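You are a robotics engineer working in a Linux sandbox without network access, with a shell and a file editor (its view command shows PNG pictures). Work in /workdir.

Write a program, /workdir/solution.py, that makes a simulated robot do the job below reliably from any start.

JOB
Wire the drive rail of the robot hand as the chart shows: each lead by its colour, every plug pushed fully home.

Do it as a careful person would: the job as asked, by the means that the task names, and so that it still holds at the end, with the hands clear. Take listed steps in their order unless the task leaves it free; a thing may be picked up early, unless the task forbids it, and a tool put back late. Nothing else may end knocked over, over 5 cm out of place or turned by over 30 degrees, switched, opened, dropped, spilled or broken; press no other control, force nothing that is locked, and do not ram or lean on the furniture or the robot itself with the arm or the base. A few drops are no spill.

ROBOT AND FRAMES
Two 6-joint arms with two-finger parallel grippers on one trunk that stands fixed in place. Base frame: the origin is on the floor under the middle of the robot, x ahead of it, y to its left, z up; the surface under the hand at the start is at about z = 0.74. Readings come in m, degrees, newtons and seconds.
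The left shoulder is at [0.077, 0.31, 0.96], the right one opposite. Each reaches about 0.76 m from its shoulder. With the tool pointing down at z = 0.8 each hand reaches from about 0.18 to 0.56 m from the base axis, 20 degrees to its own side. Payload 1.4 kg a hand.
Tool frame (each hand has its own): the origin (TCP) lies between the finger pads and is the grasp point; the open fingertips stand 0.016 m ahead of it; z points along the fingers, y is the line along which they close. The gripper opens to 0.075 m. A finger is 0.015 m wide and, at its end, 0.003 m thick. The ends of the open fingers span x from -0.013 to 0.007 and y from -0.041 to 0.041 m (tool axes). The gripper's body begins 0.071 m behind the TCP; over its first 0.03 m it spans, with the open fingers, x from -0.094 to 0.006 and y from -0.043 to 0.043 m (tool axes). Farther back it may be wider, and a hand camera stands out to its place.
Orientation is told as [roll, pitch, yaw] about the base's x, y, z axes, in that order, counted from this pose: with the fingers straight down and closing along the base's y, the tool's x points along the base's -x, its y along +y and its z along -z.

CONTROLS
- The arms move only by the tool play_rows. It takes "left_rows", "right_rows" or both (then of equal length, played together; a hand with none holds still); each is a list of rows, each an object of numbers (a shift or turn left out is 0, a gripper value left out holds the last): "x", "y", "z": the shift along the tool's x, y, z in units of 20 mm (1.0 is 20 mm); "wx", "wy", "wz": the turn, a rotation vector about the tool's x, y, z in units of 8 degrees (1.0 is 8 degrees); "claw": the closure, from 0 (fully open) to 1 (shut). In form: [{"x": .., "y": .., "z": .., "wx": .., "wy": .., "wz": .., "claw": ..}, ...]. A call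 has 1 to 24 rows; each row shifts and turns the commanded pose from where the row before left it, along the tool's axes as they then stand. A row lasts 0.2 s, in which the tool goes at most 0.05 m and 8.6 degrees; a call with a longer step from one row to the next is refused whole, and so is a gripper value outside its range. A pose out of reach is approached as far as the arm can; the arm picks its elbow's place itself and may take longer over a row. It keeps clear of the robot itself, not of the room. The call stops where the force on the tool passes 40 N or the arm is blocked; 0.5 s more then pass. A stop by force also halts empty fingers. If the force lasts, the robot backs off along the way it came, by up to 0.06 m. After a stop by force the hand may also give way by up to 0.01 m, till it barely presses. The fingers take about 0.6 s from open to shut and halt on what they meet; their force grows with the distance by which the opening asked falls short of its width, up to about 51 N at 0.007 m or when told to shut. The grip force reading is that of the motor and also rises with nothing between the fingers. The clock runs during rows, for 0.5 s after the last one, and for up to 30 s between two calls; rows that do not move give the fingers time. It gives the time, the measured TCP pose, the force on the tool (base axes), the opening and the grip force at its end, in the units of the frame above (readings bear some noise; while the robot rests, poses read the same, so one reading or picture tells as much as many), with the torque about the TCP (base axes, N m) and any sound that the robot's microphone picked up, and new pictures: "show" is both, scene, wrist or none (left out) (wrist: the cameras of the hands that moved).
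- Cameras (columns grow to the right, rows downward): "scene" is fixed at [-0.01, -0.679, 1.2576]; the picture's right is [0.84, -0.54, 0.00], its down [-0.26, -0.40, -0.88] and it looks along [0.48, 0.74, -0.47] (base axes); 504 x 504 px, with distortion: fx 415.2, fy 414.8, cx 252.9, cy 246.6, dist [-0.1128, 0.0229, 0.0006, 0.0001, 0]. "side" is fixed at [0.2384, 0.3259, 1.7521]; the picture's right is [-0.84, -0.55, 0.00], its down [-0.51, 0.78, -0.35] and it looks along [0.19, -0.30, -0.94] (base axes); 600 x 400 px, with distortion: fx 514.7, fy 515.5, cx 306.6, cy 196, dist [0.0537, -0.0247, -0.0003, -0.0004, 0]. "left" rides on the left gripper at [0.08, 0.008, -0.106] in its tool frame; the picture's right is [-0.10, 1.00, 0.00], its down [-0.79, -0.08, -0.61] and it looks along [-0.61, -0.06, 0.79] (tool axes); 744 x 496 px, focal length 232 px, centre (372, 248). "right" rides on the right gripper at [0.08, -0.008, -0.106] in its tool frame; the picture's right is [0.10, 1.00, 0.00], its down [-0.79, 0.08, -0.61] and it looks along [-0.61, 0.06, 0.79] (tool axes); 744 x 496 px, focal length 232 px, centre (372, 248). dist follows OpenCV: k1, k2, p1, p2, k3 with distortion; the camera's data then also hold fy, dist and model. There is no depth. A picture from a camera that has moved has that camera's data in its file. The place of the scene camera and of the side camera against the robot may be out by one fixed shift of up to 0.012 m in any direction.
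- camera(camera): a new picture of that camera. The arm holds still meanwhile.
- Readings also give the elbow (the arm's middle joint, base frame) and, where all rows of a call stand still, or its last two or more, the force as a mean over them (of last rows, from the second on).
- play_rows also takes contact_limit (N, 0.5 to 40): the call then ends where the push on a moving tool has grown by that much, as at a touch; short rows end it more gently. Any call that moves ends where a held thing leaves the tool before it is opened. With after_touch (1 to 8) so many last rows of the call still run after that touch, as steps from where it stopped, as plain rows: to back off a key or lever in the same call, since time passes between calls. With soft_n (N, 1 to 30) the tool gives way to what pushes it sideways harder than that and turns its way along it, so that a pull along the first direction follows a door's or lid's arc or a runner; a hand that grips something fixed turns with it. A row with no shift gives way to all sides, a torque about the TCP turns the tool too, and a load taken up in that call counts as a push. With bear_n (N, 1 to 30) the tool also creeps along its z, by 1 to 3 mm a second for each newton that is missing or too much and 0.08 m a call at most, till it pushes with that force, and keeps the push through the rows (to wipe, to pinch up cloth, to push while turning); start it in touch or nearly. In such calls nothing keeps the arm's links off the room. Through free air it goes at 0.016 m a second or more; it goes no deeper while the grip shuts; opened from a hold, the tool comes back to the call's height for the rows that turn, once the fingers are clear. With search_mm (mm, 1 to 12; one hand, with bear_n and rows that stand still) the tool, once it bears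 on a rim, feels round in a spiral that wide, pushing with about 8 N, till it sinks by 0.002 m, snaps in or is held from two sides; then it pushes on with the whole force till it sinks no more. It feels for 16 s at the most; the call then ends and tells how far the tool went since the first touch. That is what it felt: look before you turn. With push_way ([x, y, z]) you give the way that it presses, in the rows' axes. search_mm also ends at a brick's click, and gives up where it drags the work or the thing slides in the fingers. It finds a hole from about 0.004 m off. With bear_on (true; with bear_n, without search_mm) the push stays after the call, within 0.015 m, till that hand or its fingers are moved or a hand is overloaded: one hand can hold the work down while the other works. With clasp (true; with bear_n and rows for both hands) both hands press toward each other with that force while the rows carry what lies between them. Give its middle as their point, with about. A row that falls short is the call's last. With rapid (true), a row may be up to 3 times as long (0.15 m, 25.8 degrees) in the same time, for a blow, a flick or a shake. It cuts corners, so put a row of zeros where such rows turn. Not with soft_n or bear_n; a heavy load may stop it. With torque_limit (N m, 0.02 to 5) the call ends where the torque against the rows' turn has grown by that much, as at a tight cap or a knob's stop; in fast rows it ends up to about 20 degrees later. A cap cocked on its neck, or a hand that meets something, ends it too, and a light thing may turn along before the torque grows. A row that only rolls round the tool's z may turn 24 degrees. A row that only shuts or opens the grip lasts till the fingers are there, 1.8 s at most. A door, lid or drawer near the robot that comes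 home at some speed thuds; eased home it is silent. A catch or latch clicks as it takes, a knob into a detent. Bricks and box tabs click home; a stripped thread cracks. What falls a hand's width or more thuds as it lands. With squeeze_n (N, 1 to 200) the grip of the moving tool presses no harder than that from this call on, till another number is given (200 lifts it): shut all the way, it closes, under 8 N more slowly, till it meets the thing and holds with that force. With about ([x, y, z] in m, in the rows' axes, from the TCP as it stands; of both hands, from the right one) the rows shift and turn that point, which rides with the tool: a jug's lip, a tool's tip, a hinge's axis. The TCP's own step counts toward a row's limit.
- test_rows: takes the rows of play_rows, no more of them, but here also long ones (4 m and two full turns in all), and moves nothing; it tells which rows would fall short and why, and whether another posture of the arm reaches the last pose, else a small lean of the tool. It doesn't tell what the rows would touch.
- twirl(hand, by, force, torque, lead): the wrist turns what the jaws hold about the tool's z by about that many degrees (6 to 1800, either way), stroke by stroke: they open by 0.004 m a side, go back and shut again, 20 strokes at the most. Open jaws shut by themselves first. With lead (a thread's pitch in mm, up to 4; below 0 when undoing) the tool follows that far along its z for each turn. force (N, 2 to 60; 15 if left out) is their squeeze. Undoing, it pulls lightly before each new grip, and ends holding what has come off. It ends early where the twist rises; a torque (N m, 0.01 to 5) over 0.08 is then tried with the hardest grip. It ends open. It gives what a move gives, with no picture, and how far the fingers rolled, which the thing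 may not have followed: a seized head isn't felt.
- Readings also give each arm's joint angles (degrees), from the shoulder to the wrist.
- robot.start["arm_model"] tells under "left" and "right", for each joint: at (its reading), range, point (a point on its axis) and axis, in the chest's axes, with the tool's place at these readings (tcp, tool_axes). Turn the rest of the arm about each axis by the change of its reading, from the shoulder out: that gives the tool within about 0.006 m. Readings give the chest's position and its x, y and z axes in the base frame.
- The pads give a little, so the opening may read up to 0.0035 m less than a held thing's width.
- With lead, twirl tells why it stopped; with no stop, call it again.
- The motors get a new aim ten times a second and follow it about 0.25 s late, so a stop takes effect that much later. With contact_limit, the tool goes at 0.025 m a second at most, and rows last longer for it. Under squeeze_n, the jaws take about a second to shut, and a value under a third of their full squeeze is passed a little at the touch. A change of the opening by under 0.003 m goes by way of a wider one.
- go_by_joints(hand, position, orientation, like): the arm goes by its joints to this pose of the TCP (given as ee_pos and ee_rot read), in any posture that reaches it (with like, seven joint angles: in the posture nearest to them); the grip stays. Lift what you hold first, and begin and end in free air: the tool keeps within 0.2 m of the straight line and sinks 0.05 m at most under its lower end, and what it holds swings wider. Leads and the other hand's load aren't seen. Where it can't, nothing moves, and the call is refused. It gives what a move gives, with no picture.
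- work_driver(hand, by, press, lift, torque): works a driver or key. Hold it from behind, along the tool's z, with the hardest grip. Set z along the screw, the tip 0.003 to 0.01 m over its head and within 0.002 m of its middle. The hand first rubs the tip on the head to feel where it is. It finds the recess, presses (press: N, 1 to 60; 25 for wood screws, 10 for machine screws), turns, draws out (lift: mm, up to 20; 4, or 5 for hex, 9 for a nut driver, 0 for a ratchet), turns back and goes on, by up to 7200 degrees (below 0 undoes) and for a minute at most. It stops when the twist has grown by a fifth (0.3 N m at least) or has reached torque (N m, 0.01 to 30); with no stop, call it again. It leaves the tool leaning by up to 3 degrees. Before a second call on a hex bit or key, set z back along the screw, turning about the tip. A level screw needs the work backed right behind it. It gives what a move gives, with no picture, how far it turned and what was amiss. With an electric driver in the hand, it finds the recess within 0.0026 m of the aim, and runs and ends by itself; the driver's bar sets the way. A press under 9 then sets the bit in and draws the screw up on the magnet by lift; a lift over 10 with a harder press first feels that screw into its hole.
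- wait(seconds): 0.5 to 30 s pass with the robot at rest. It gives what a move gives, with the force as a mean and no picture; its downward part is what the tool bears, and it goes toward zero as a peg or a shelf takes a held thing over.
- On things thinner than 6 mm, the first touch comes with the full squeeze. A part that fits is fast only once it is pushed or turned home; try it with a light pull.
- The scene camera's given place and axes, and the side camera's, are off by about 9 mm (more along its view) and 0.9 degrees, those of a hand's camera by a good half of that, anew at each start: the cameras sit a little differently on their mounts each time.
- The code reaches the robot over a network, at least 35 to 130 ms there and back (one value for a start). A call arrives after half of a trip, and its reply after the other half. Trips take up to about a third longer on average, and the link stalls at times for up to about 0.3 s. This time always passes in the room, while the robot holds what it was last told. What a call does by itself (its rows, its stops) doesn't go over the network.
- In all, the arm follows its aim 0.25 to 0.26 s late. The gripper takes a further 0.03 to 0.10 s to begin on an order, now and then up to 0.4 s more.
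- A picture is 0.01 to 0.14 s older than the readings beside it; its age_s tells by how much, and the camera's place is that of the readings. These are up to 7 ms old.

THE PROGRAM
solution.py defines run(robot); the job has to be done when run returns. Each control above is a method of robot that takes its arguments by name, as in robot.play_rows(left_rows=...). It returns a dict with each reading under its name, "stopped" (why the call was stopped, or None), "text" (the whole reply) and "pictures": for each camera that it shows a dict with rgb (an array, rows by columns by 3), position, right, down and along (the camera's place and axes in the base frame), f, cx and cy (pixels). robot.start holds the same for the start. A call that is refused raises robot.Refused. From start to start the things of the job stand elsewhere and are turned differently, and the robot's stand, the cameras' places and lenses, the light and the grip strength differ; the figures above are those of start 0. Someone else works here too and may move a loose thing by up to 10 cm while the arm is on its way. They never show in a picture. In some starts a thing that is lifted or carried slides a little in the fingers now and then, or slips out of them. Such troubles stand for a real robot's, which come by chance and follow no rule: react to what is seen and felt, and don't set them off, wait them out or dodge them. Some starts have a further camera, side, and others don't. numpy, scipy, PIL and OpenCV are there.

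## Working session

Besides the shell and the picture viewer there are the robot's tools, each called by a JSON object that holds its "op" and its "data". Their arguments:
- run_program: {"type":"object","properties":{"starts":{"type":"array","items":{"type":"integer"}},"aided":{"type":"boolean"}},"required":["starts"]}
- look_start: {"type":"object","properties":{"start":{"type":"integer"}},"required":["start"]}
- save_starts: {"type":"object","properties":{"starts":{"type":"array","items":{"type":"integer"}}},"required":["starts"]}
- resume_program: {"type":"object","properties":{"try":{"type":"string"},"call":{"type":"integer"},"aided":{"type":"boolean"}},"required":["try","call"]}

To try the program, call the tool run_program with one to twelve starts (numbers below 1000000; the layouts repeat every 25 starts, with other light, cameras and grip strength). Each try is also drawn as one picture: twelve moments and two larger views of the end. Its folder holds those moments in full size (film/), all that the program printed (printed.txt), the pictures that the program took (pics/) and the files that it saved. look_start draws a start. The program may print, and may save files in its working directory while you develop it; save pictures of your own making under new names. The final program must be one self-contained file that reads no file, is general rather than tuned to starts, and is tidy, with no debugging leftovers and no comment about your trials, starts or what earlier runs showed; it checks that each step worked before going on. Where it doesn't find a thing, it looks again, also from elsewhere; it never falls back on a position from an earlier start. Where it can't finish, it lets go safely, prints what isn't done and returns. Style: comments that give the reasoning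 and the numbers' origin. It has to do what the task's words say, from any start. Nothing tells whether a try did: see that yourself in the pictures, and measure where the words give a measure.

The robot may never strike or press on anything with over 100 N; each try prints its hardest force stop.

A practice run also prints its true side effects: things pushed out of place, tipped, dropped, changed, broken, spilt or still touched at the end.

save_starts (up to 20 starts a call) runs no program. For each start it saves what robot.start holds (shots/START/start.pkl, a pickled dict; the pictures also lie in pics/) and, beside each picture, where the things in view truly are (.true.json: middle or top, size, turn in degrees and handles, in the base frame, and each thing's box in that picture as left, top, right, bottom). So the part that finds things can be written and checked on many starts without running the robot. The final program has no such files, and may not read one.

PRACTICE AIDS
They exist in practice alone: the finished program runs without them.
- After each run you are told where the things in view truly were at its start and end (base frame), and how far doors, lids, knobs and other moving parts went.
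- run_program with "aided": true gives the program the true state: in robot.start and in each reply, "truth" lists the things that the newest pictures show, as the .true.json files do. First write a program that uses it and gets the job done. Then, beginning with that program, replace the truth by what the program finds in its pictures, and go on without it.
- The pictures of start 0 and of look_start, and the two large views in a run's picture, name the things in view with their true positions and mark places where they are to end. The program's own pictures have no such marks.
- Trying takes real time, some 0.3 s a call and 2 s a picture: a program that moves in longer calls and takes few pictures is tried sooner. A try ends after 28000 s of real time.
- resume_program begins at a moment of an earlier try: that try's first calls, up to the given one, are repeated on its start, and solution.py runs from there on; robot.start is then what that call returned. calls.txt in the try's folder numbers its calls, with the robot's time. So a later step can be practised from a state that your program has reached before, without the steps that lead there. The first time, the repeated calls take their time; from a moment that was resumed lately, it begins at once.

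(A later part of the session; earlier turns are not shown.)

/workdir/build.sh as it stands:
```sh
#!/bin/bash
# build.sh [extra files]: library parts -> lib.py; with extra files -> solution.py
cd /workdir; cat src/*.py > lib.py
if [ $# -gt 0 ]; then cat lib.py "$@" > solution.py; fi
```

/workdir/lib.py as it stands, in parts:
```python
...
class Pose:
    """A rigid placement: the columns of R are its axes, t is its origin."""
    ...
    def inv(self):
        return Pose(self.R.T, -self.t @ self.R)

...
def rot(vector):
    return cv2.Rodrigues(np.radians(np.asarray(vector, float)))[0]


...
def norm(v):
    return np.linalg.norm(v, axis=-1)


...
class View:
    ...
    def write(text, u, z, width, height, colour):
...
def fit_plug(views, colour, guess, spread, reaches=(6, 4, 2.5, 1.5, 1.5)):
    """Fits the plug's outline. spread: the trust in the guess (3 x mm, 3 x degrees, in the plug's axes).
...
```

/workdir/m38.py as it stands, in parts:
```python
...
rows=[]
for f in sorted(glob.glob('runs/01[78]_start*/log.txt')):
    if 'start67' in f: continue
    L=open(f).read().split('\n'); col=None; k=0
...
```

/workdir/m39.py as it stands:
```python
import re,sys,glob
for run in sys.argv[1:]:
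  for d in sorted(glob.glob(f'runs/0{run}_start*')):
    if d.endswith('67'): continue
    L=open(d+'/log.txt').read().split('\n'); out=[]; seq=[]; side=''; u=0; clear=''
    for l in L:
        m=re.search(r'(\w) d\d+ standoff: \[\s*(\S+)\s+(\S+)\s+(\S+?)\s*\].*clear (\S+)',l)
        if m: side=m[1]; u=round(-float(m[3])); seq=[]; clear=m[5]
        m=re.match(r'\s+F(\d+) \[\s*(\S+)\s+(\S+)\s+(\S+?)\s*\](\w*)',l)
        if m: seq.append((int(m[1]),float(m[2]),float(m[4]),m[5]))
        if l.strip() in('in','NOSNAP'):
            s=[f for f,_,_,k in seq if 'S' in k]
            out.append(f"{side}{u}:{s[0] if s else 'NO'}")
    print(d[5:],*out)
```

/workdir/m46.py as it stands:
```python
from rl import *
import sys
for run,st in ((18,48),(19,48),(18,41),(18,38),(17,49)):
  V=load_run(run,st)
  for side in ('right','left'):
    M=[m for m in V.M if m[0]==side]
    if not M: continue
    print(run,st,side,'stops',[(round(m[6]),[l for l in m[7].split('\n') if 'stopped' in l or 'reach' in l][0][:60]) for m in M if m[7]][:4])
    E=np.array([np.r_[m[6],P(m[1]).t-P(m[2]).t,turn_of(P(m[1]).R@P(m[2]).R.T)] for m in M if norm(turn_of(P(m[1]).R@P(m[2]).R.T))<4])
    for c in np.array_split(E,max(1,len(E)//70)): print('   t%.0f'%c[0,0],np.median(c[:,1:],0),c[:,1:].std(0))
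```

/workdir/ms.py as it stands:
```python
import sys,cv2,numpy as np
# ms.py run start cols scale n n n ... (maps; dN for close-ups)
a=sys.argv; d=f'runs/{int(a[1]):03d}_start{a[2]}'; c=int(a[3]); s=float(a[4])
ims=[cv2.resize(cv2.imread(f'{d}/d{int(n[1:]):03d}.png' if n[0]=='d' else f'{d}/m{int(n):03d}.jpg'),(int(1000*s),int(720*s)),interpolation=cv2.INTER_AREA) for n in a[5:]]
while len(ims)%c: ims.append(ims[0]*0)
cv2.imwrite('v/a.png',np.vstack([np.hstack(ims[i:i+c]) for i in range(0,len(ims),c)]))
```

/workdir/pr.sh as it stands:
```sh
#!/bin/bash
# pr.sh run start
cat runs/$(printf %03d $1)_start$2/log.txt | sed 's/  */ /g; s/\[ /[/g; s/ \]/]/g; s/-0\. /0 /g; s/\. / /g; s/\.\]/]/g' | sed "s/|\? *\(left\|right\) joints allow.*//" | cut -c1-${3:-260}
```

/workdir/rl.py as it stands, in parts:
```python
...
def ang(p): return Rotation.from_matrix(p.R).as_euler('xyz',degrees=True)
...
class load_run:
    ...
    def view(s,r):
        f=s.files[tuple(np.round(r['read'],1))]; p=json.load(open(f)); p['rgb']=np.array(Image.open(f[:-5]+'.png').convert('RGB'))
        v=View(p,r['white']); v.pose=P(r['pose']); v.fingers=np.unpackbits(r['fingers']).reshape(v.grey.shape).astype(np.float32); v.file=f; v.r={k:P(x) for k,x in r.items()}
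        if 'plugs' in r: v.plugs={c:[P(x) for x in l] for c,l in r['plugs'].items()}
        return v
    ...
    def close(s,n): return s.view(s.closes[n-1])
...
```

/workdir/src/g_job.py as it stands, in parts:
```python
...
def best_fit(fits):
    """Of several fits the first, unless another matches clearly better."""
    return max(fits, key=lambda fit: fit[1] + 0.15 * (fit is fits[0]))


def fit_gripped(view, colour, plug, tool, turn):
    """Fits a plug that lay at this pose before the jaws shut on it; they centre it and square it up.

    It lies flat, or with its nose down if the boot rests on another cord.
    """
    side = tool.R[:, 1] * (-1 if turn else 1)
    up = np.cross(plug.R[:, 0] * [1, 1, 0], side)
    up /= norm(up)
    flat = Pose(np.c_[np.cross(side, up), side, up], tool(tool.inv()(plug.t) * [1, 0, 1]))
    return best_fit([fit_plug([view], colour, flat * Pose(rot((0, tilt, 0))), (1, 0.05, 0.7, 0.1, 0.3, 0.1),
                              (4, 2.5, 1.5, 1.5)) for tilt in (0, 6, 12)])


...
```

{"op": "run_program", "data": {"starts": [37,42,73,34,32,35]}}

```text
start 37: the program ran to its end; ended at 2405 s after 1600 calls; force stops 2, the hardest at 40 N; side effects: none; picture: runs/020_start37/film.png
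truly, at the start (base frame, m): red lead middle [0.381, 0.311, 0.743]; red plug middle [0.486, 0.282, 0.747], turned -118.0 degrees; red plug middle [0.463, 0.24, 0.747], turned -118.0 degrees; yellow lead middle [0.371, 0.113, 0.744]; yellow plug middle [0.443, 0.189, 0.747], turned -56.0 degrees; yellow plug middle [0.465, 0.152, 0.747], turned -55.0 degrees; blue lead middle [0.341, 0.046, 0.744]; blue plug middle [0.436, 0.058, 0.747], turned -98.0 degrees; blue plug middle [0.437, 0.012, 0.747], turned -95.0 degrees; green lead middle [0.408, -0.053, 0.743]; green plug middle [0.497, -0.054, 0.747], turned -106.0 degrees; green plug middle [0.483, -0.1, 0.747], turned -106.0 degrees; green lead middle [0.308, -0.181, 0.746]; green plug middle [0.389, -0.138, 0.747], turned -75.0 degrees; green plug middle [0.389, -0.177, 0.747], turned -70.0 degrees; green lead middle [0.331, -0.239, 0.745]
truly, at the end (base frame, m): red lead middle [0.442, 0.177, 0.765]; red plug middle [0.531, 0.285, 0.78], turned -89.0 degrees; red plug middle [0.532, 0.069, 0.78], turned -90.0 degrees; yellow lead middle [0.462, 0.117, 0.767]; yellow plug middle [0.533, 0.207, 0.78], turned 90.0 degrees; yellow plug middle [0.534, 0.031, 0.78], turned 89.0 degrees; blue lead middle [0.446, 0.065, 0.761]; blue plug middle [0.534, 0.134, 0.78], turned -90.0 degrees; blue plug middle [0.534, -0.007, 0.78], turned -90.0 degrees; green lead middle [0.449, -0.074, 0.77]; green plug middle [0.533, -0.045, 0.78], turned -90.0 degrees; green plug middle [0.533, -0.102, 0.78], turned -90.0 degrees; green lead middle [0.428, -0.257, 0.748]; green plug middle [0.422, -0.156, 0.747], turned -10.0 degrees; green plug middle [0.436, -0.194, 0.748], turned 9.0 degrees; green lead middle [0.474, -0.239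, 0.761]
Stopped early: too many tries have failed
Not done: the green plug isn't in DRIVE 1 OUT.
Not done: the green plug isn't in DRIVE 2 IN.
Not done: the green plug isn't in DRIVE 2 OUT.
Not done: the green plug isn't in DRIVE 3 OUT.
Not done: the green plug isn't in DRIVE 4 IN.
seated 9 real 3346 NOSNAP=2 STOP=5 pinch:=6 turn=6 gone=2 WRONG=1 unsure=6 slid!=1 tip=6 way along=7 steer off=5 POP=2

start 42: the program ran to its end; ended at 900 s after 555 calls; force stops 0; side effects: none; picture: runs/020_start42/film.png
truly, at the start (base frame, m): red lead middle [0.376, 0.325, 0.743]; red plug middle [0.484, 0.334, 0.747], turned -98.0 degrees; red plug middle [0.478, 0.287, 0.747], turned -98.0 degrees; yellow lead middle [0.354, 0.211, 0.743]; yellow plug middle [0.457, 0.221, 0.747], turned -98.0 degrees; yellow plug middle [0.451, 0.173, 0.747], turned -98.0 degrees; blue lead middle [0.375, 0.016, 0.743]; blue plug middle [0.469, 0.045, 0.747], turned -87.0 degrees; blue plug middle [0.472, -0.003, 0.747], turned -87.0 degrees; green lead middle [0.406, -0.082, 0.743]; green plug middle [0.486, -0.043, 0.747], turned -80.0 degrees; green plug middle [0.494, -0.09, 0.747], turned -80.0 degrees; green lead middle [0.32, -0.199, 0.743]; green plug middle [0.396, -0.154, 0.747], turned -75.0 degrees; green plug middle [0.408, -0.2, 0.747], turned -75.0 degrees; green lead middle [0.402, -0.242, 0.743]
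truly, at the end (base frame, m): red lead middle [0.442, 0.178, 0.763]; red plug middle [0.531, 0.285, 0.781], turned -90.0 degrees; red plug middle [0.532, 0.069, 0.78], turned -91.0 degrees; yellow lead middle [0.445, 0.119, 0.762]; yellow plug middle [0.534, 0.207, 0.78], turned -90.0 degrees; yellow plug middle [0.534, 0.031, 0.78], turned -91.0 degrees; blue lead middle [0.446, 0.063, 0.762]; blue plug middle [0.534, 0.134, 0.78], turned -90.0 degrees; blue plug middle [0.534, -0.007, 0.78], turned -90.0 degrees; green lead middle [0.449, -0.074, 0.77]; green plug middle [0.533, -0.045, 0.78], turned -90.0 degrees; green plug middle [0.533, -0.102, 0.78], turned -90.0 degrees; green lead middle [0.449, -0.168, 0.769]; green plug middle [0.533, -0.142, 0.78], turned -90.0 degrees; green plug middle [0.533, -0.196, 0.78], turned -90.0 degrees; green lead middle [0.45, -0.272, 0.772]
seated 14 real 1341 way along=1

start 73: the program ran to its end; ended at 1063 s after 673 calls; force stops 0; side effects: none; picture: runs/020_start73/film.png
truly, at the start (base frame, m): red lead middle [0.299, 0.268, 0.743]; red plug middle [0.407, 0.26, 0.747], turned -107.0 degrees; red plug middle [0.393, 0.214, 0.747], turned -107.0 degrees; yellow lead middle [0.301, 0.106, 0.743]; yellow plug middle [0.405, 0.112, 0.747], turned -100.0 degrees; yellow plug middle [0.397, 0.065, 0.747], turned -100.0 degrees; blue lead middle [0.334, -0.088, 0.744]; blue plug middle [0.42, -0.04, 0.747], turned -75.0 degrees; blue plug middle [0.432, -0.086, 0.747], turned -75.0 degrees; green lead middle [0.282, -0.133, 0.743]; green plug middle [0.361, -0.093, 0.747], turned -78.0 degrees; green plug middle [0.37, -0.141, 0.747], turned -79.0 degrees; green lead middle [0.275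, -0.23, 0.743]; green plug middle [0.362, -0.214, 0.747], turned -95.0 degrees; green plug middle [0.357, -0.262, 0.747], turned -95.0 degrees; green lead middle [0.259, -0.368, 0.743]
truly, at the end (base frame, m): red lead middle [0.392, 0.127, 0.763]; red plug middle [0.482, 0.235, 0.78], turned -89.0 degrees; red plug middle [0.482, 0.019, 0.78], turned -90.0 degrees; yellow lead middle [0.395, 0.069, 0.762]; yellow plug middle [0.484, 0.157, 0.78], turned -90.0 degrees; yellow plug middle [0.484, -0.019, 0.78], turned -90.0 degrees; blue lead middle [0.394, 0.014, 0.766]; blue plug middle [0.484, 0.084, 0.78], turned -89.0 degrees; blue plug middle [0.484, -0.057, 0.78], turned -90.0 degrees; green lead middle [0.399, -0.124, 0.771]; green plug middle [0.483, -0.095, 0.781], turned -90.0 degrees; green plug middle [0.483, -0.152, 0.78], turned -90.0 degrees; green lead middle [0.399, -0.219, 0.772]; green plug middle [0.483, -0.192, 0.78], turned -91.0 degrees; green plug middle [0.483, -0.246, 0.781], turned -90.0 degrees; green lead middle [0.399, -0.313, 0.772]
seated 14 real 1553 STOP=2 turn=1 way along=1

start 34: the program ran to its end; ended at 966 s after 637 calls; force stops 1, the hardest at 40 N; side effects: none; picture: runs/020_start34/film.png
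truly, at the start (base frame, m): red lead middle [0.26, 0.19, 0.744]; red plug middle [0.341, 0.263, 0.747], turned -61.0 degrees; red plug middle [0.365, 0.221, 0.747], turned -62.0 degrees; yellow lead middle [0.338, 0.173, 0.743]; yellow plug middle [0.441, 0.176, 0.747], turned -102.0 degrees; yellow plug middle [0.431, 0.129, 0.747], turned -101.0 degrees; blue lead middle [0.328, 0.081, 0.743]; blue plug middle [0.426, 0.091, 0.747], turned -99.0 degrees; blue plug middle [0.419, 0.043, 0.747], turned -99.0 degrees; green lead middle [0.286, -0.064, 0.743]; green plug middle [0.374, -0.058, 0.747], turned -102.0 degrees; green plug middle [0.364, -0.105, 0.747], turned -102.0 degrees; green lead middle [0.324, -0.194, 0.743]; green plug middle [0.407, -0.18, 0.747], turned -89.0 degrees; green plug middle [0.408, -0.228, 0.747], turned -89.0 degrees; green lead middle [0.239, -0.274, 0.744]
truly, at the end (base frame, m): red lead middle [0.392, 0.177, 0.763]; red plug middle [0.481, 0.285, 0.781], turned -89.0 degrees; red plug middle [0.482, 0.069, 0.78], turned -91.0 degrees; yellow lead middle [0.395, 0.119, 0.761]; yellow plug middle [0.484, 0.207, 0.78], turned -90.0 degrees; yellow plug middle [0.484, 0.031, 0.78], turned -90.0 degrees; blue lead middle [0.398, 0.061, 0.76]; blue plug middle [0.484, 0.134, 0.78], turned -90.0 degrees; blue plug middle [0.484, -0.007, 0.78], turned -91.0 degrees; green lead middle [0.399, -0.074, 0.77]; green plug middle [0.483, -0.045, 0.78], turned -89.0 degrees; green plug middle [0.483, -0.102, 0.781], turned -90.0 degrees; green lead middle [0.4, -0.158, 0.771]; green plug middle [0.483, -0.142, 0.78], turned -90.0 degrees; green plug middle [0.483, -0.196, 0.781], turned -90.0 degrees; green lead middle [0.399, -0.263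, 0.772]
seated 14 real 1515 NOSNAP=1 STOP=1 turn=1 way along=1

start 32: the program ran to its end; ended at 889 s after 514 calls; force stops 0; side effects: none; picture: runs/020_start32/film.png
truly, at the start (base frame, m): red lead middle [0.291, 0.351, 0.743]; red plug middle [0.404, 0.365, 0.747], turned -87.0 degrees; red plug middle [0.388, 0.33, 0.747], turned -87.0 degrees; yellow lead middle [0.349, 0.26, 0.743]; yellow plug middle [0.452, 0.263, 0.747], turned -97.0 degrees; yellow plug middle [0.443, 0.217, 0.747], turned -103.0 degrees; blue lead middle [0.363, 0.143, 0.743]; blue plug middle [0.466, 0.145, 0.747], turned -97.0 degrees; blue plug middle [0.448, 0.107, 0.747], turned -98.0 degrees; green lead middle [0.387, 0.05, 0.743]; green plug middle [0.472, 0.044, 0.747], turned -109.0 degrees; green plug middle [0.461, -0.003, 0.747], turned -112.0 degrees; green lead middle [0.364, -0.051, 0.743]; green plug middle [0.452, -0.062, 0.747], turned -113.0 degrees; green plug middle [0.433, -0.106, 0.747], turned -113.0 degrees; green lead middle [0.374, -0.242, 0.743]
truly, at the end (base frame, m): red lead middle [0.442, 0.277, 0.763]; red plug middle [0.531, 0.385, 0.78], turned -90.0 degrees; red plug middle [0.531, 0.17, 0.78], turned -91.0 degrees; yellow lead middle [0.446, 0.222, 0.76]; yellow plug middle [0.534, 0.307, 0.78], turned -90.0 degrees; yellow plug middle [0.534, 0.131, 0.78], turned -90.0 degrees; blue lead middle [0.444, 0.165, 0.767]; blue plug middle [0.534, 0.234, 0.78], turned -90.0 degrees; blue plug middle [0.534, 0.094, 0.78], turned -91.0 degrees; green lead middle [0.449, 0.027, 0.77]; green plug middle [0.533, 0.055, 0.78], turned -90.0 degrees; green plug middle [0.533, -0.002, 0.78], turned -90.0 degrees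; green lead middle [0.449, -0.069, 0.77]; green plug middle [0.533, -0.042, 0.78], turned -90.0 degrees; green plug middle [0.533, -0.096, 0.781], turned -90.0 degrees; green lead middle [0.449, -0.163, 0.771]
seated 14 real 1373 way along=1

start 35: the program ran to its end; ended at 1126 s after 723 calls; force stops 0; side effects: none; picture: runs/020_start35/film.png
truly, at the start (base frame, m): red lead middle [0.277, 0.375, 0.742]; red plug middle [0.386, 0.379, 0.747], turned -100.0 degrees; red plug middle [0.376, 0.331, 0.747], turned -102.0 degrees; yellow lead middle [0.377, 0.314, 0.743]; yellow plug middle [0.481, 0.316, 0.747], turned -102.0 degrees; yellow plug middle [0.471, 0.269, 0.747], turned -102.0 degrees; blue lead middle [0.391, 0.094, 0.743]; blue plug middle [0.492, 0.109, 0.747], turned -95.0 degrees; blue plug middle [0.481, 0.061, 0.747], turned -92.0 degrees; green lead middle [0.331, 0.106, 0.745]; green plug middle [0.413, 0.138, 0.747], turned -85.0 degrees; green plug middle [0.419, 0.09, 0.747], turned -85.0 degrees; green lead middle [0.408, -0.099, 0.743]; green plug middle [0.464, -0.031, 0.747], turned -55.0 degrees; green plug middle [0.491, -0.07, 0.747], turned -55.0 degrees; green lead middle [0.342, -0.167, 0.743]
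truly, at the end (base frame, m): red lead middle [0.442, 0.277, 0.762]; red plug middle [0.531, 0.385, 0.78], turned -89.0 degrees; red plug middle [0.532, 0.169, 0.78], turned -90.0 degrees; yellow lead middle [0.444, 0.219, 0.761]; yellow plug middle [0.534, 0.307, 0.78], turned -89.0 degrees; yellow plug middle [0.534, 0.131, 0.78], turned -91.0 degrees; blue lead middle [0.444, 0.165, 0.766]; blue plug middle [0.534, 0.234, 0.78], turned -90.0 degrees; blue plug middle [0.534, 0.093, 0.78], turned -91.0 degrees; green lead middle [0.449, 0.027, 0.768]; green plug middle [0.533, 0.055, 0.78], turned -90.0 degrees; green plug middle [0.533, -0.002, 0.78], turned -90.0 degrees; green lead middle [0.449, -0.069, 0.769]; green plug middle [0.533, -0.042, 0.78], turned -90.0 degrees; green plug middle [0.533, -0.096, 0.78], turned -90.0 degrees; green lead middle [0.449, -0.163, 0.771]
seated 14 real 1741 miss=12 pinch:=1 way along=2 steer off=1
```

```bash
cd /workdir; ./tr.sh 20 37 | head -c 4000; for s in 35 34 73; do echo; echo "--- $s"; ./tr.sh 20 $s | grep -i "miss\|NOSNAP\|STOP\|OFF\|seats\|turn" | head -c 900; done; python m39.py 20; grep -h renew runs/020_start37/log.txt | cut -c1-200 | head -5
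```

```text
blue 151 292: m4:292 c0.00 [-110,-273] y-5 IN | m6:151 c0.00 [-76,-206] y26 IN | 
yellow 78 254: m10:254 c0.00 [-81,-113] y44 IN | m12:78 c0.00 [-114,-122] y84 turn STOP m14:78 c0.00 [-76,-134] y66 NOSNAP m16:78 c0.00 [-73,-137] y52 IN | 
red 0 216: m20:0 c0.00 [-58,-4] y-28 IN | m22:216 c0.00 [-60,-66] y-20 IN | 
green 330 387: m26:330 c0.00 [-49,-339] y-16 IN | m31:387 c0.00 [-42,-400] y-23 IN | 
green 427 481: m39:427 c0.00 [-157,-423] y14 IN | unsure [12, 12, 12, 12, -12] m47:481 c0.00 [-91,-499] y-46 IN | unsure [-12, 8, 8, 8, -31, 8] 
green 521 575: m58:521 c0.00 [-113,-558] y-77 d37shut(s0.25 c0.0 a-5 h-1 w13.0); tip m62:521 c0.00 [-98,-562] y-72 d39shut(s0.3 c0.0 a-6 h-1 w13.0); tip m66:521 c0.00 [-84,-559] y-66 d41shut(s0.4 c0.0 a-1 h-2 w13.0); (along) m70:521 c0.00 [-82,-567] y-78 turn d43shut(s0.33 c0.0 a-5 h0 w13.0); m74:521 c0.00 [-52,-533] y-42 d45shut(s0.39 c0.0 a-3 h-1 w13.0); tip m78:575 c0.00 [-162,-561] y-108 turn d47shut(s0.55 c0.0 a-4 h2 w13.0); m82:575 c0.00 [-102,-561] y-66 d50SLID STOP STOP STOP NOSNAP m86:575 c0.00 [-103,-561] y-75 d52shut(s0.34 c0.0 a-3 h-0 w15.1); IN | (along) m91:521 c0.00 [-40,-501] y-18 d54pinch(-42,27); OFF[-36.5 4.1 -10.4] m96:521 c0.00 [-58,-480] y-12 d55HOVERBAD; m101GONE m105:521 c0.08 [-56,-477] y-18 d56pinch(-26,-23); OFF[-22.6 -15.9 -0.6] m109:521 c0.06 [-68,-484] y-14 STOP d57pinch(-25,24); POP doubt 481 0.00 [0 -481 40.5] [0 -481 40.5] 0.00 [0 -481 40.5] 0.00 
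 (10 seats) unsure [18, 18, -18, -18, 18] m123:521 c0.02 [-22,-440] y19 d58pinch(-83,-56); OFF[-41.2 -10.4 -12.4] POP doubt 427 0.00 [0 -427 40.5] [0 -427 40.5] 0.00 [0 -427 40.5] 0.00 
 (9 seats) m133:521 c0.02 [-133,-500] y34 turn d60shut(s0.0 c0.0 a1 h0 w15.1); m137:521 c0.07 [-75,-502] y18 d62shut(s0.09 c0.0 a1 h1 w15.1); unsure [10, 10, 10, 10, -37, -12, 10] m145:521 c0.00 [-63,-458] y23 IN | (along) PAIR WRONG m147GONE unsure [16, 16, -18, -18, 16] m155:521 c0.19 [-90,-505] y42 d67pinch(-31,-16); OFF[-8 1.9 -1.3] m159:521 c0.00 [-81,-524] y74 d69shut(s0.14 c0.0 a-0 h-1 w13.0); m164:521 c0.00 [-83,-523] y74 d71shut(s0.35 c0.0 a-0 h-4 w13.0); tip m168:521 c0.02 [-93,-526] y81 d72HOVERBAD; (along) m176:521 c0.01 [-93,-526] y80 turn OFF[0.2 -0.5 -9.9] m180:521 c0.03 [-93,-524] y82 d74HOVERBAD; (along) m188:521 c0.03 [-93,-524] y82 d76shut(s0.0 c0.0 a-2 h2 w1.2); (along) m192:521 c0.00 [-78,-475] y81 d78shut(s0.23 c0.0 a-1 h-1 w13.0); tip unsure [12, 12, 12, 12, -23, -14, 12] m200:521 c0.00 [-89,-490] y83 turn d80shut(s0.13 c0.0 a2 h4 w13.0); m207:521 c0.00 [-54,-518] y23 d82shut(s0.37 c0.0 a1 h-4 w13.0); tip m214:521 c0.02 [-52,-531] y15 d83pinch(-46,-46)EMPTY; 
 (9 seats) 
green 521 575: m223:521 c0.00 [-63,-524] y50 m225:521 c0.00 [-63,-524] y50 d85HOVERBAD; m227:521 c0.00 [-63,-524] y50 d87shut(s0.0 c0.0 a-1 h0 w1.2); (along)

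--- 35
green 330 387: m10:387 c0.00 [-128,-295] y6 IN | m12:330 c0.07 [-123,-253] y73 d11shut(s0.29 c0.0 a-2 h-0 w14.8); miss miss miss miss IN | (along) 
green 427 481: m17:427 c0.00 [-81,-417] y34 IN | m22:481 c0.00 [-24,-455] y9 d20pinch(-34,-6); OFF[-10.3 -2.2 1.2] m27:481 c0.00 [-24,-470] y-2 IN | 
red 0 216: m60:216 c0.07 [-136,-154] y-20 d37shut(s0.26 c0.0 a2 h0 w12.0); miss miss miss miss miss miss miss miss (along) m64:216 c0.00 [-173,-138] y-19 IN | m66:0 c0.00 [-146,-28] y72 IN | 
 (14 seats)

--- 34
green 521 575: m18:521 c0.00 [-183,-516] y15 turn m22:521 c0.00 [-121,-517] y17 IN | m24:575 c0.00 [-45,-592] y-24 IN | 
red 0 216: m48:216 c0.00 [-136,-68] y28 IN | m50:0 c0.00 [-148,-27] y73 NOSNAP STOP m52:0 c0.00 [-145,-26] y72 IN | 
 (14 seats)

--- 73
green 330 387: m22:330 c0.07 [-131,-264] y26 d20shut(s0.37 c0.0 a-1 h2 w15.0); STOP STOP (along) m26:330 c0.00 [-164,-276] y34 IN | m31:387 c0.00 [-60,-411] y-36 IN | 
green 521 575: m46:521 c0.00 [-165,-552] y20 turn m50:521 c0.00 [-123,-542] y13 IN | m54:575 c0.00 [-85,-613] y-52 IN | 
 (14 seats)
020_start32 r386:21 l330:21 r425:21 r480:21 r518:21 r575:21 r614:21 r669:21 l78:21 l257:21 l214:21 l-2:26 l150:21 l295:21
020_start34 r385:26 r330:21 r427:21 r480:21 r523:26 r577:30 r620:26 r671:26 l152:21 l292:21 l256:21 l79:21 l215:21 l1:NO l3:26
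020_start35 l79:26 l257:21 l388:16 l330:16 r424:21 r479:21 r520:21 r575:30 r614:26 r668:26 l218:21 l-2:21 l154:26 l297:21
020_start37 r291:21 l152:21 l250:21 l75:NO l77:33 l3:26 l217:21 r328:21 r388:21 r427:26 r485:26 r574:NO r575:26 r516:26
020_start42 r291:21 l153:26 l253:21 l79:26 l216:21 l1:30 r329:21 r385:26 r425:21 r482:21 r522:26 r579:21 r618:30 r675:33
020_start73 l78:21 l256:21 l217:21 l1:21 r150:21 r293:30 r328:30 r389:21 r427:26 r482:26 r522:26 r579:26 r615:26 r674:21
    renew left [0.1 0.  0. ] [0. 0. 0.] 
    renew right [-0.1  0.   0. ] [0. 0. 0.] 
    renew left [ 0.4  0.1 -0.4] [-0. -0.  0.] 
    renew right [ 0.1  0.1 -0.2] [ 0.1  0.  -0. ] 
    renew right [ 0.2 -0.4 -0.2] [0. 0. 0.] 
```

```bash
cd /workdir; python ms.py 20 37 4 0.375 39 47 58 62 66 70 74 78 82 86 91 96 2>&1 | tail -2; sed -i 's/((18,48),(19,48),(18,41),(18,38),(17,49))/((20,42),(20,73),(20,34))/' m46.py; python m46.py
```

```text
20 42 right stops []
   t95 [ 0.7  0.5 -0.4  0.  -0.2 -0.2] [1.2 1.2 1.3 0.3 0.4 0.3]
   t618 [-0.   1.1 -0.5  0.2 -0.3 -0.2] [1.5 1.  1.6 0.3 0.4 0.2]
20 42 left stops []
   t97 [-0.5  0.1 -0.3  0.  -0.   0.1] [1.6 1.1 1.5 0.3 0.4 0.2]
20 73 right stops [(464, 'right hand out of reach, approached as far as the arm can: r'), (466, 'right hand out of reach, approached as far as the arm can: r')]
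   t94 [-0.1 -0.2 -0.3  0.1  0.   0. ] [1.5 1.  1.3 0.3 0.4 0.3]
   t533 [ 0.8 -0.2  0.   0.2 -0.2  0.1] [1.7 1.1 1.6 0.3 0.4 0.2]
   t802 [ 0.4  0.6 -0.9  0.3 -0.6  0. ] [2.2 1.1 1.6 0.2 0.4 0.2]
20 73 left stops []
   t96 [ 1.   0.   0.1 -0.   0.  -0.2] [1.9 1.4 1.2 0.3 0.4 0.3]
20 34 right stops []
   t95 [-0.3  1.   0.5 -0.  -0.  -0. ] [1.7 1.2 1.4 0.3 0.4 0.3]
   t360 [-0.7  2.  -0.1  0.  -0.1 -0.1] [1.8 1.1 1.5 0.3 0.4 0.3]
20 34 left stops [(898, 'stopped in row 1 (left hand): the force on the tool passed i')]
   t98 [ 0.7 -0.2 -0.3 -0.  -0.   0.1] [1.6 1.3 1.5 0.2 0.4 0.2]
   t754 [ 0.9  0.3 -0.9  0.2 -0.1  0.1] [1.6 1.2 1.9 0.3 0.4 0.2]
```

View /workdir/v/a.png

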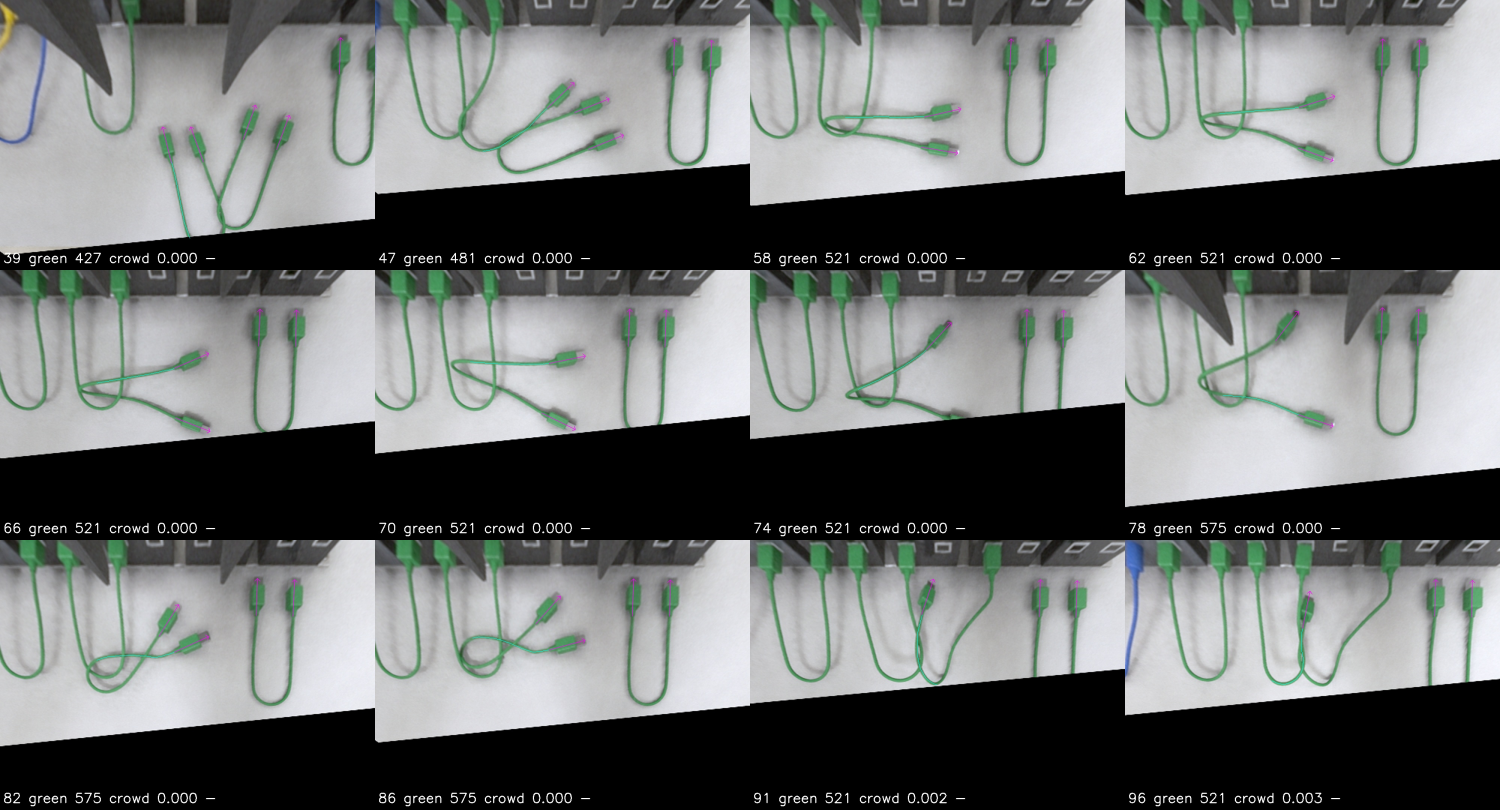

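```bash
cd /workdir; python ms.py 20 35 3 0.5 12 d10 d11 60 d36 d37 2>&1 | tail -2; grep -h "d1[0-5] \|d3[6-9] " runs/020_start35/log.txt | cut -c1-200; grep -h "pinch:" runs/01[78]*/log.txt runs/020*/log.txt | grep -o " w [0-9.]*" | sort -k2 -n | uniq -c | tr '\n' ';'; grep -A2 "d20 shut" runs/020_start73/log.txt | cut -c1-250
```

```text
  276 l d10 hover: [-119.4 -240.3    7.1] [ 0.8  0.7 74.2] share 0.94 moved [-0.4  0.3 -0.2] w 25.2 n 18 
  298 l d11 shut: [-129.2 -284.4   10.3] [ 0.1 -0.1 73.6] share 0.29 heel 4.43 covered 0.00 ahead -1.54 high -0.38 w 14.8 n 13 
  304 l d12 standoff: [ -27.9 -328.    40.3] [1.2 0.5 0. ] before 0.26 share 0.57 px 1.80 off [ 5.4 -0.4 -0.9] da 0.56 SLID  clear 8.69 w 14.8 n 34 
  313 l d13 standoff: [ -25.7 -327.7   38.7] [0.1 0.4 0.2] before 0.32 share 0.56 px 1.76 off [ 5.9 -0.5 -1.1] da 0.69 SLID  clear 8.69 w 14.8 n 33 
  322 l d14 standoff: [ -26.4 -331.4   40.2] [-0.   0.4 -0.1] before 0.25 share 0.47 px 2.52 off [ 4.7 -0.6 -0.1] da -2.05 SLID  clear 8.69 w 14.8 n 31 
  331 l d15 standoff: [ -26.6 -330.5   39.4] [-0.3  0.4  0. ] before 0.23 share 0.44 px 2.59 off [ 6.6 -0.2 -0.8] da -2.42 SLID  clear 8.69 w 14.8 n 31 
  801 l d36 hover: [-123.1 -158.2    7. ] [ -0.1   0.1 -20.3] share 0.98 moved [ 0.4 -0.1 -0.7] w 22.4 n 33 
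  818 l d37 shut: [-168.6 -139.7    8.6] [ -0.1  -0.  -19.6] share 0.26 heel 3.54 covered 0.00 ahead 1.68 high 0.40 w 12.0 n 29 
  824 l d38 standoff: [ -27.2 -218.5   41.2] [-0.5  0.5  0.2] before 0.26 share 0.65 px 2.30 off [ 4.9  0.1 -0.6] da 2.89 SLID  clear 5.37 w 12.0 n 26 
  833 l d39 standoff: [ -22.8 -215.7   40. ] [-0.1  0.5  0.2] before 0.37 share 0.69 px 2.34 off [ 5.8  0.  -0.8] da 2.10 SLID  clear 5.37 w 12.0 n 26 
     22  w 0.0;      1  w 1.2;      1  w 1.3;      3  w 1.4;      3  w 1.5;      3  w 1.6;      6  w 1.8;      2  w 1.9;      2  w 2.0;      6  w 2.2;      1  w 2.3;      3  w 2.4;      1  w 2.6;      2  w 2.7;      1  w 2.9;      2  w 3.0;      1  w 3.4;      2  w 3.5;      5  w 4.3;      3  w 4.7;      2  w 4.8;      2  w 4.9;      1  w 5.3;      1  w 5.4;      1  w 5.5;      1  w 5.6;      2  w 5.8;      1  w 6.0;      1  w 6.1;      1  w 6.2;  463 r d20 shut: [-152.8 -275.2    6.7] [-0.   0.  22.8] share 0.37 heel 2.77 covered 0.00 ahead -1.01 high 1.54 w 15.0 n 15 
    STOP right [-184.3 -288.2   24.5] right hand out of reach, approached as far as the arm can: row 1 (row 1: the arm would meet the robot's body; 
    carry [ 12.    5.3 -54.1] w 15.0 right hand out of reach, approached as far as the arm can: row 1 (row 1: the arm would meet the robot's body; 
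```

View /workdir/v/a.png

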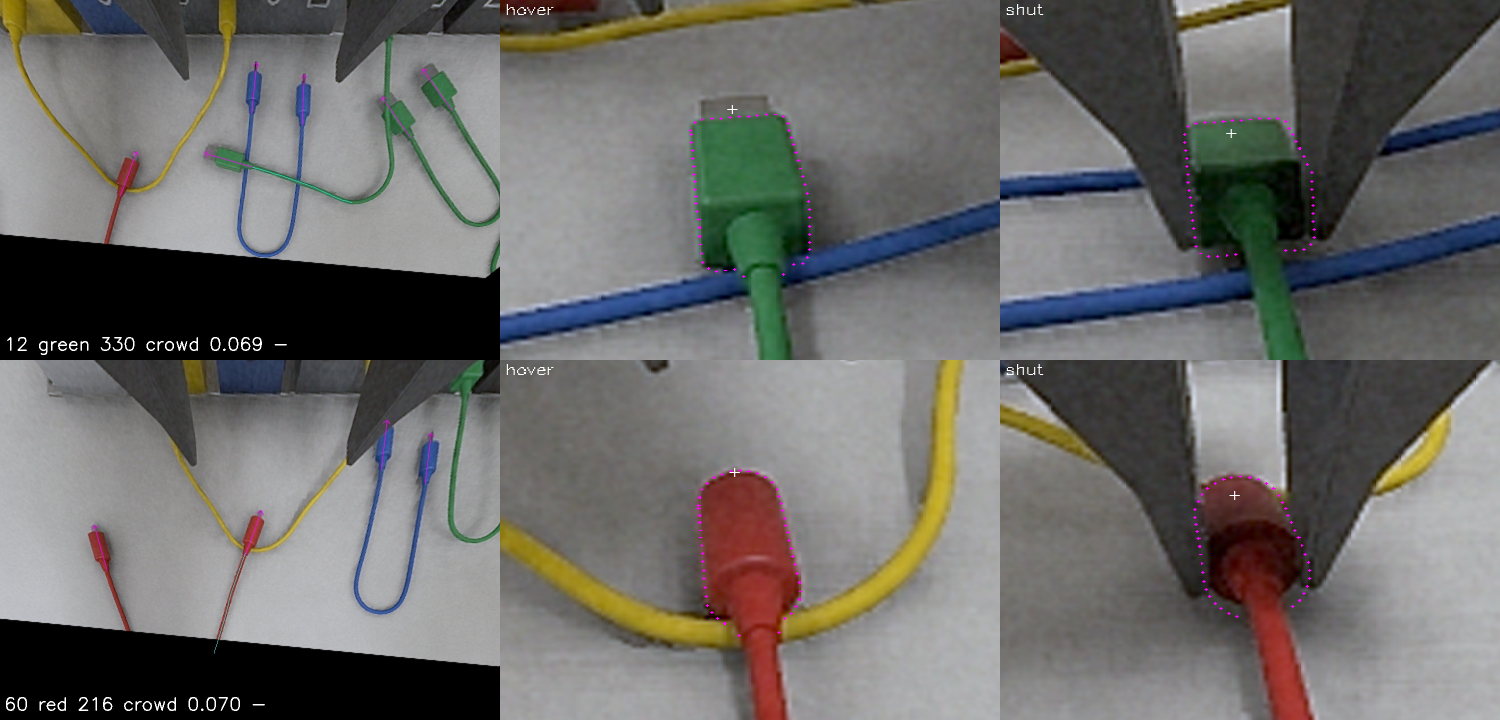

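```bash
cd /workdir; grep -h -A1 "pinch:" runs/020_start37/log.txt runs/020_start35/log.txt runs/018_start48/log.txt| cut -c1-190 | grep -v "^--" | sed 's/pitch.*\] w/w/'; python - <<'E'
def sub(f,a,b,n=1):
    s=open(f).read(); assert s.count(a)>=1,(f,a); assert n!=1 or s.count(a)==1,(f,a,s.count(a)); open(f,'w').write(s.replace(a,b))
G='src/g_job.py'
sub(G,'''    It lies flat, or with its nose down if the boot rests on another cord.
''','''    It lies flat, or with its nose down if the boot rests on another cord, or such a cord has shoved it ahead.
''')
sub(G,'''    return best_fit([fit_plug([view], colour, flat * Pose(rot((0, tilt, 0))), (1, 0.05, 0.7, 0.1, 0.3, 0.1),
                              (4, 2.5, 1.5, 1.5)) for tilt in (0, 6, 12)])
''','''    guesses = [Pose(rot((0, tilt, 0))) for tilt in (0, 6, 12)] + [Pose(t=(ahead, 0, 0)) for ahead in (4, 8, 12)]
    return best_fit([fit_plug([view], colour, flat * guess, (1, 0.05, 0.7, 0.1, 0.3, 0.1), (4, 2.5, 1.5, 1.5))
                     for guess in guesses])
''')
E
./build.sh; cat > m49.py <<'E'
from rl import *
n=0
for run,st in [(20,s) for s in (35,73,34,32,42,37)]+[(18,44),(18,38)]:
    V=load_run(run,st)
    for k,r in enumerate(V.closes):
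        if r['name']!='shut': continue
        v=V.view(r); n+=1; p=v.r['plug']
        q,s=fit_gripped(v,r['colour'],p,v.r['tool'],0); d=p.inv()*q
        if norm(d.t)>1.5: print(run,st,f'd{k+1}',r['colour'],f"{r['share']:.2f}->{s:.2f}",d.t,ang(d),f"w {r['width']:.1f}")
print(n)
E
python m49.py
```

```text
  1351 r d54 pinch: [ -27.5 -505.4    6.4] [ -2.3   0.2 -18.3] way [-41.8  27.4   0. ] heel [ -87.8 -486.1    1.4] w 2.0 n 25 
    steer off [-130.9 -460.8   21.6] [-36.5   4.1 -10.4]
  1435 r d56 pinch: [ -43.9 -481.2    5.7] [ 16.   -0.4 -18.1] way [-26.  -23.4   0. ] heel [ -94.2 -470.     3.4] w 2.3 n 22 
    steer off [-120.1 -486.3   21.6] [-22.6 -15.9  -0.6]
  1469 r d57 pinch: [ -55.3 -487.6    6.5] [ 15.2  -0.7 -14.1] way [-25.1  24.4   0. ] heel [ -96.7 -475.1    1.8] w 5.5 n 23 stopped in row 1 (right hand): the for
  way draw_out
  1550 r d58 pinch: [  -9.7 -435.9    5.4] [ 6.6  1.8 18.8] way [-83.1 -55.6   0. ] heel [-110.8 -466.3    1.4] w 2.6 n 27 
    steer off [-194.3 -522.5   21.6] [-41.2 -10.4 -12.4]
  1821 r d67 pinch: [ -80.2 -496.6    6.2] [-3.6  0.6 42. ] way [-31.2 -15.9   0. ] heel [-112.2 -524.8    1.8] w 5.8 n 16 
    steer off [-143.6 -542.8   21.6] [-8.   1.9 -1.3]
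  2287 r d83 pinch: [ -38.9 -527.3    6.1] [13.8 -0.3 14.8] way [-46.1 -45.8   0. ] heel [-118.1 -539.2    1.1] w 0.0 n 23 
  way draw_out
  447 r d20 pinch: [ -10.7 -452.8    6. ] [-1.6  1.2  9.4] way [-34.5  -5.7   0. ] heel [ -54.8 -459.4    2. ] w 4.8 n 28 
    steer off [ -90.2 -466.    21.6] [-10.3  -2.2   1.2]
  464 r d21 pinch: [-118.3 -260.3    6.8] [-1.8 -0.4 26.1] way [-34.3  -6.8   0. ] heel [-159.4 -279.5    0.9] w 4.7 n 14 
  way draw_out
  1040 r d51 pinch: [ -32.  -500.4    6.8] [  1.1  -0.4 -25. ] way [-34.5   6.1   0. ] heel [ -72.6 -479.     1.4] w 4.3 n 18 
  way draw_out
20 35 d37 red 0.26->0.67 [ 7.6 -0.  -1.7] [-0.   0.2 -0. ] w 12.0
137
```

```bash
cd /workdir; cat > m50.py <<'E'
from rl import *
import re
for run,st,k in ((20,35,11),(20,73,20),(20,37,52)):
    V=load_run(run,st); v=V.close(k); p=v.r['plug']
    for a in (0,3,6,9,12):
        q,s=fit_plug([v],'green',p*Pose(t=(a,0,0)),(1, 0.05, 0.7, 0.1, 0.3, 0.1), (4, 2.5, 1.5, 1.5)); print(st,k,a,f'{s:.2f}',(p.inv()*q).t,end=' | ')
    q,s=fit_plug([v],'green',p*Pose(t=(3,0,0)),(4, 0.3, 3, 0.3, 4, 0.3), (6,4, 2.5, 1.5, 1.5)); print('free',f'{s:.2f}',(p.inv()*q).t,ang(p.inv()*q))
S=[]
for f in glob.glob('runs/020*/log.txt')+glob.glob('runs/018_start[34]*/log.txt'):
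    L=open(f).read().split('\n')
    for i,l in enumerate(L):
        if ' shut:' in l:
            nxt=next((x.strip() for x in L[i+1:i+16] if x.strip() in('in','miss','NOSNAP') or 'way' in x),'-')
            way=next((x.strip() for x in L[i+1:] if x.strip().startswith('way')),'')
            S.append((float(re.search(r'share (\S+)',l)[1]),nxt[:4],way[4:9]))
print(*[f'{s}{n}' for s,n,w in sorted(S) if w=='along']); print(*[f'{s}{n}' for s,n,w in sorted(S) if w=='plug_' and (s<0.55 or n!='in')])
E
python m50.py
```

```text
35 11 0 0.32 [ 0.4 -0.   0.1] | 35 11 3 0.32 [ 2.8 -0.  -0.6] | 35 11 6 0.37 [ 5.4 -0.  -1.3] | 35 11 9 0.36 [ 7.8 -0.  -2. ] | 35 11 12 0.33 [10.3 -0.  -2.6] | free 0.43 [ 7.9 -0.3 -2.3] [ 0.   2.9 -0. ]
73 20 0 0.40 [-0.5  0.   0.2] | 73 20 3 0.34 [ 1.5  0.  -0.6] | 73 20 6 0.29 [ 3.6  0.  -1.5] | 73 20 9 0.14 [ 6.3  0.  -2.1] | 73 20 12 0.04 [11.6  0.  -0.1] | free 0.45 [-0.2  0.4 -0.3] [0.  1.1 0. ]
37 52 0 0.38 [ 0.3 -0.   0.2] | 37 52 3 0.35 [ 2.1  0.  -0.2] | 37 52 6 0.29 [ 4.3  0.  -0.7] | 37 52 9 0.19 [ 7.4  0.  -1.4] | 37 52 12 0.12 [10.4  0.  -1.8] | free 0.43 [2.9 0.2 0.1] [ 0.1 -5.2  0. ]
0.0way  0.0way  0.01way  0.26miss 0.29miss 0.34in 0.37way  0.4way  0.67in 0.69in 0.72in 0.83in 0.86in
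0.09way  0.14way  0.23way  0.25way  0.3way  0.34in 0.35way  0.37way  0.39way  0.4NOSN 0.42in 0.44in 0.47in 0.47in 0.49in 0.5- 0.5NOSN 0.5in 0.52in 0.52in 0.52in 0.52in 0.53in 0.53in 0.55NOSN 0.59NOSN 0.62NOSN 0.67NOSN 0.67miss 0.76NOSN 0.78NOSN 0.84NOSN 0.84NOSN
```

```bash
cd /workdir; sed -i 's#runs/01\[78\]_start\*#runs/0[12][780]_start*#' m38.py; sed -i "s#if 'start67' in f: continue#if 'start67' in f or '010_' in f: continue#; s#print('  ',np.median(a,0),'\\\\n  ',a.std(0))#print('  ',np.percentile(a,3,0),'\\\\n  ',np.percentile(a,97,0))#" m38.py; python m38.py | head -c 5000
```

```text
green 128 x y z da tipz before shut n pitch z F10
   [-3.4 -0.2 -1.9 -6.  -0.7  0.5  0.4  5.8 -0.2  6.3  7. ] 
   [ 3.6  0.9  1.   1.2  2.5  0.9  0.9 36.2  0.1  8.  10.5]
yellow 34 x y z da tipz before shut n pitch z F10
   [ -5.   -0.7  -1.7 -15.9  -0.3   0.3   0.6   0.   -0.2   6.4   7.3] 
   [ 3.6 -0.1  1.1  1.1  5.8  0.9  0.9 44.   0.1  8.1 11.1]
blue 34 x y z da tipz before shut n pitch z F10
   [ -3.4  -0.7  -2.  -18.1   0.    0.4   0.6  10.   -0.2   6.4   7.4] 
   [ 3.6  0.5  1.2  1.9  6.5  0.9  0.9 36.   0.1  8.4 11.7]
red 34 x y z da tipz before shut n pitch z F10
   [-2.7 -0.4 -1.2 -2.4 -0.3  0.6  0.6  0.  -0.1  6.1  5.9] 
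   [ 3.   0.1  1.1  2.3  1.4  0.9  0.9 41.   0.2  8.1  8.2]
017_start38 green 1 NOSNAP [-1.2  0.2 -0.2 -0.3 -0.1  0.7  0.7 19.  -0.1  6.8  5. ]
017_start38 yellow 1 NOSNAP [ 3.7 -0.4 -2.1 -8.   1.7  0.4  0.7 29.  -0.2  7.7 10.5]
017_start38 green 1 NOSNAP [-0.4  0.3 -0.1 -3.   1.3  0.6  0.8 11.  -0.1  8.2  6.5]
017_start44 green 1 miss [-1.6  0.3  0.1  0.8 -0.3  0.8  0.7 33.  -0.2  6.9  3.7]
017_start44 green 4 in [-1.2  0.3 -0.2 -5.   2.1  0.6  0.7 33.  -0.2  6.9  5.6]
018_start38 green 1 NOSNAP [-2.5  0.3  0.6 -6.7  3.7  0.6  0.4  7.   0.   6.7  8.1]
018_start38 red 1 NOSNAP [ 2.2 -0.1 -0.1  3.3 -1.7  0.7  0.6  0.   0.1  6.6  8.1]
018_start48 green 1 NOSNAP [-0.   0.1  0.1 -1.9  1.   0.7  0.6 12.  -0.   6.9  7.1]
018_start48 green 1 NOSNAP [ 0.7 -0.  -0.3 -3.1  1.2  0.7  0.6 12.  -0.1  7.2  7.1]
018_start48 green 1 NOSNAP [ 0.5  0.1 -0.  -3.9  1.9  0.7  0.8 14.  -0.2  7.1  7.1]
018_start48 green 1 NOSNAP [ 0.1  0.2  0.2 -3.1  1.7  0.6  0.8 21.  -0.1  7.7  6.6]
018_start48 green 1 NOSNAP [-0.   0.3  0.2 -3.2  1.7  0.6  0.8 16.  -0.1  7.1  7.5]
018_start48 green 1 NOSNAP [-2.1  0.   0.4 -2.6  1.6  0.5  0.7 35.  -0.2  8.   7.5]
018_start48 green 1 miss [ 0.1 -0.1 -0.1 -2.7  1.2  0.7  0.7 38.  -0.2  7.2  3.7]
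018_start48 green 3 NOSNAP [-1.5 -0.1  0.3 -1.2  0.9  0.7  0.7 38.  -0.2  7.2  5.5]
018_start62 yellow 1 miss [-4.1 -0.3  2.5 -5.1  4.9  0.5  0.6  8.  -0.1  6.8  4.9]
018_start62 yellow 1 miss [ -4.3  -0.4   1.7 -10.5   6.6   0.4   0.6   5.   -0.1   7.1   4.2]
018_start62 yellow 1 miss [ -0.8  -0.5   1.8 -15.5   9.1   0.5   0.6   8.   -0.    7.2   3.4]
018_start62 yellow 1 miss [ -4.4  -0.4   2.1 -18.6  10.8   0.4   0.5   5.   -0.    6.3   4.1]
018_start62 green 1 - [-6.8 -0.1  0.1 -3.2  1.6  0.5  0.4  0.   0.   8.4  0. ]
020_start34 red 1 NOSNAP [ 2.3 -0.2 -1.1 -1.1 -0.6  0.9  0.8  8.  -0.   7.3  6.5]
020_start35 green 1 miss [ 5.4 -0.4 -0.9  0.6 -1.2  0.3  0.3 13.  -0.1 10.3 -2.8]
020_start35 green 5 in [ 6.6 -0.2 -1.3  0.4 -1.5  0.3  0.3 13.  -0.1 10.3  4.3]
020_start35 red 1 miss [ 4.9  0.1 -0.6  2.9 -2.   0.3  0.3 29.  -0.   8.6 -3.3]
020_start37 yellow 1 NOSNAP [ 1.9 -0.5 -0.6 -9.   3.7  0.3  0.5  8.  -0.1  7.9  5.5]
020_start37 green 1 NOSNAP [  2.1   0.8  -2.6 -13.3   3.7   0.6   0.5   9.   -0.1  10.8  11. ]
```

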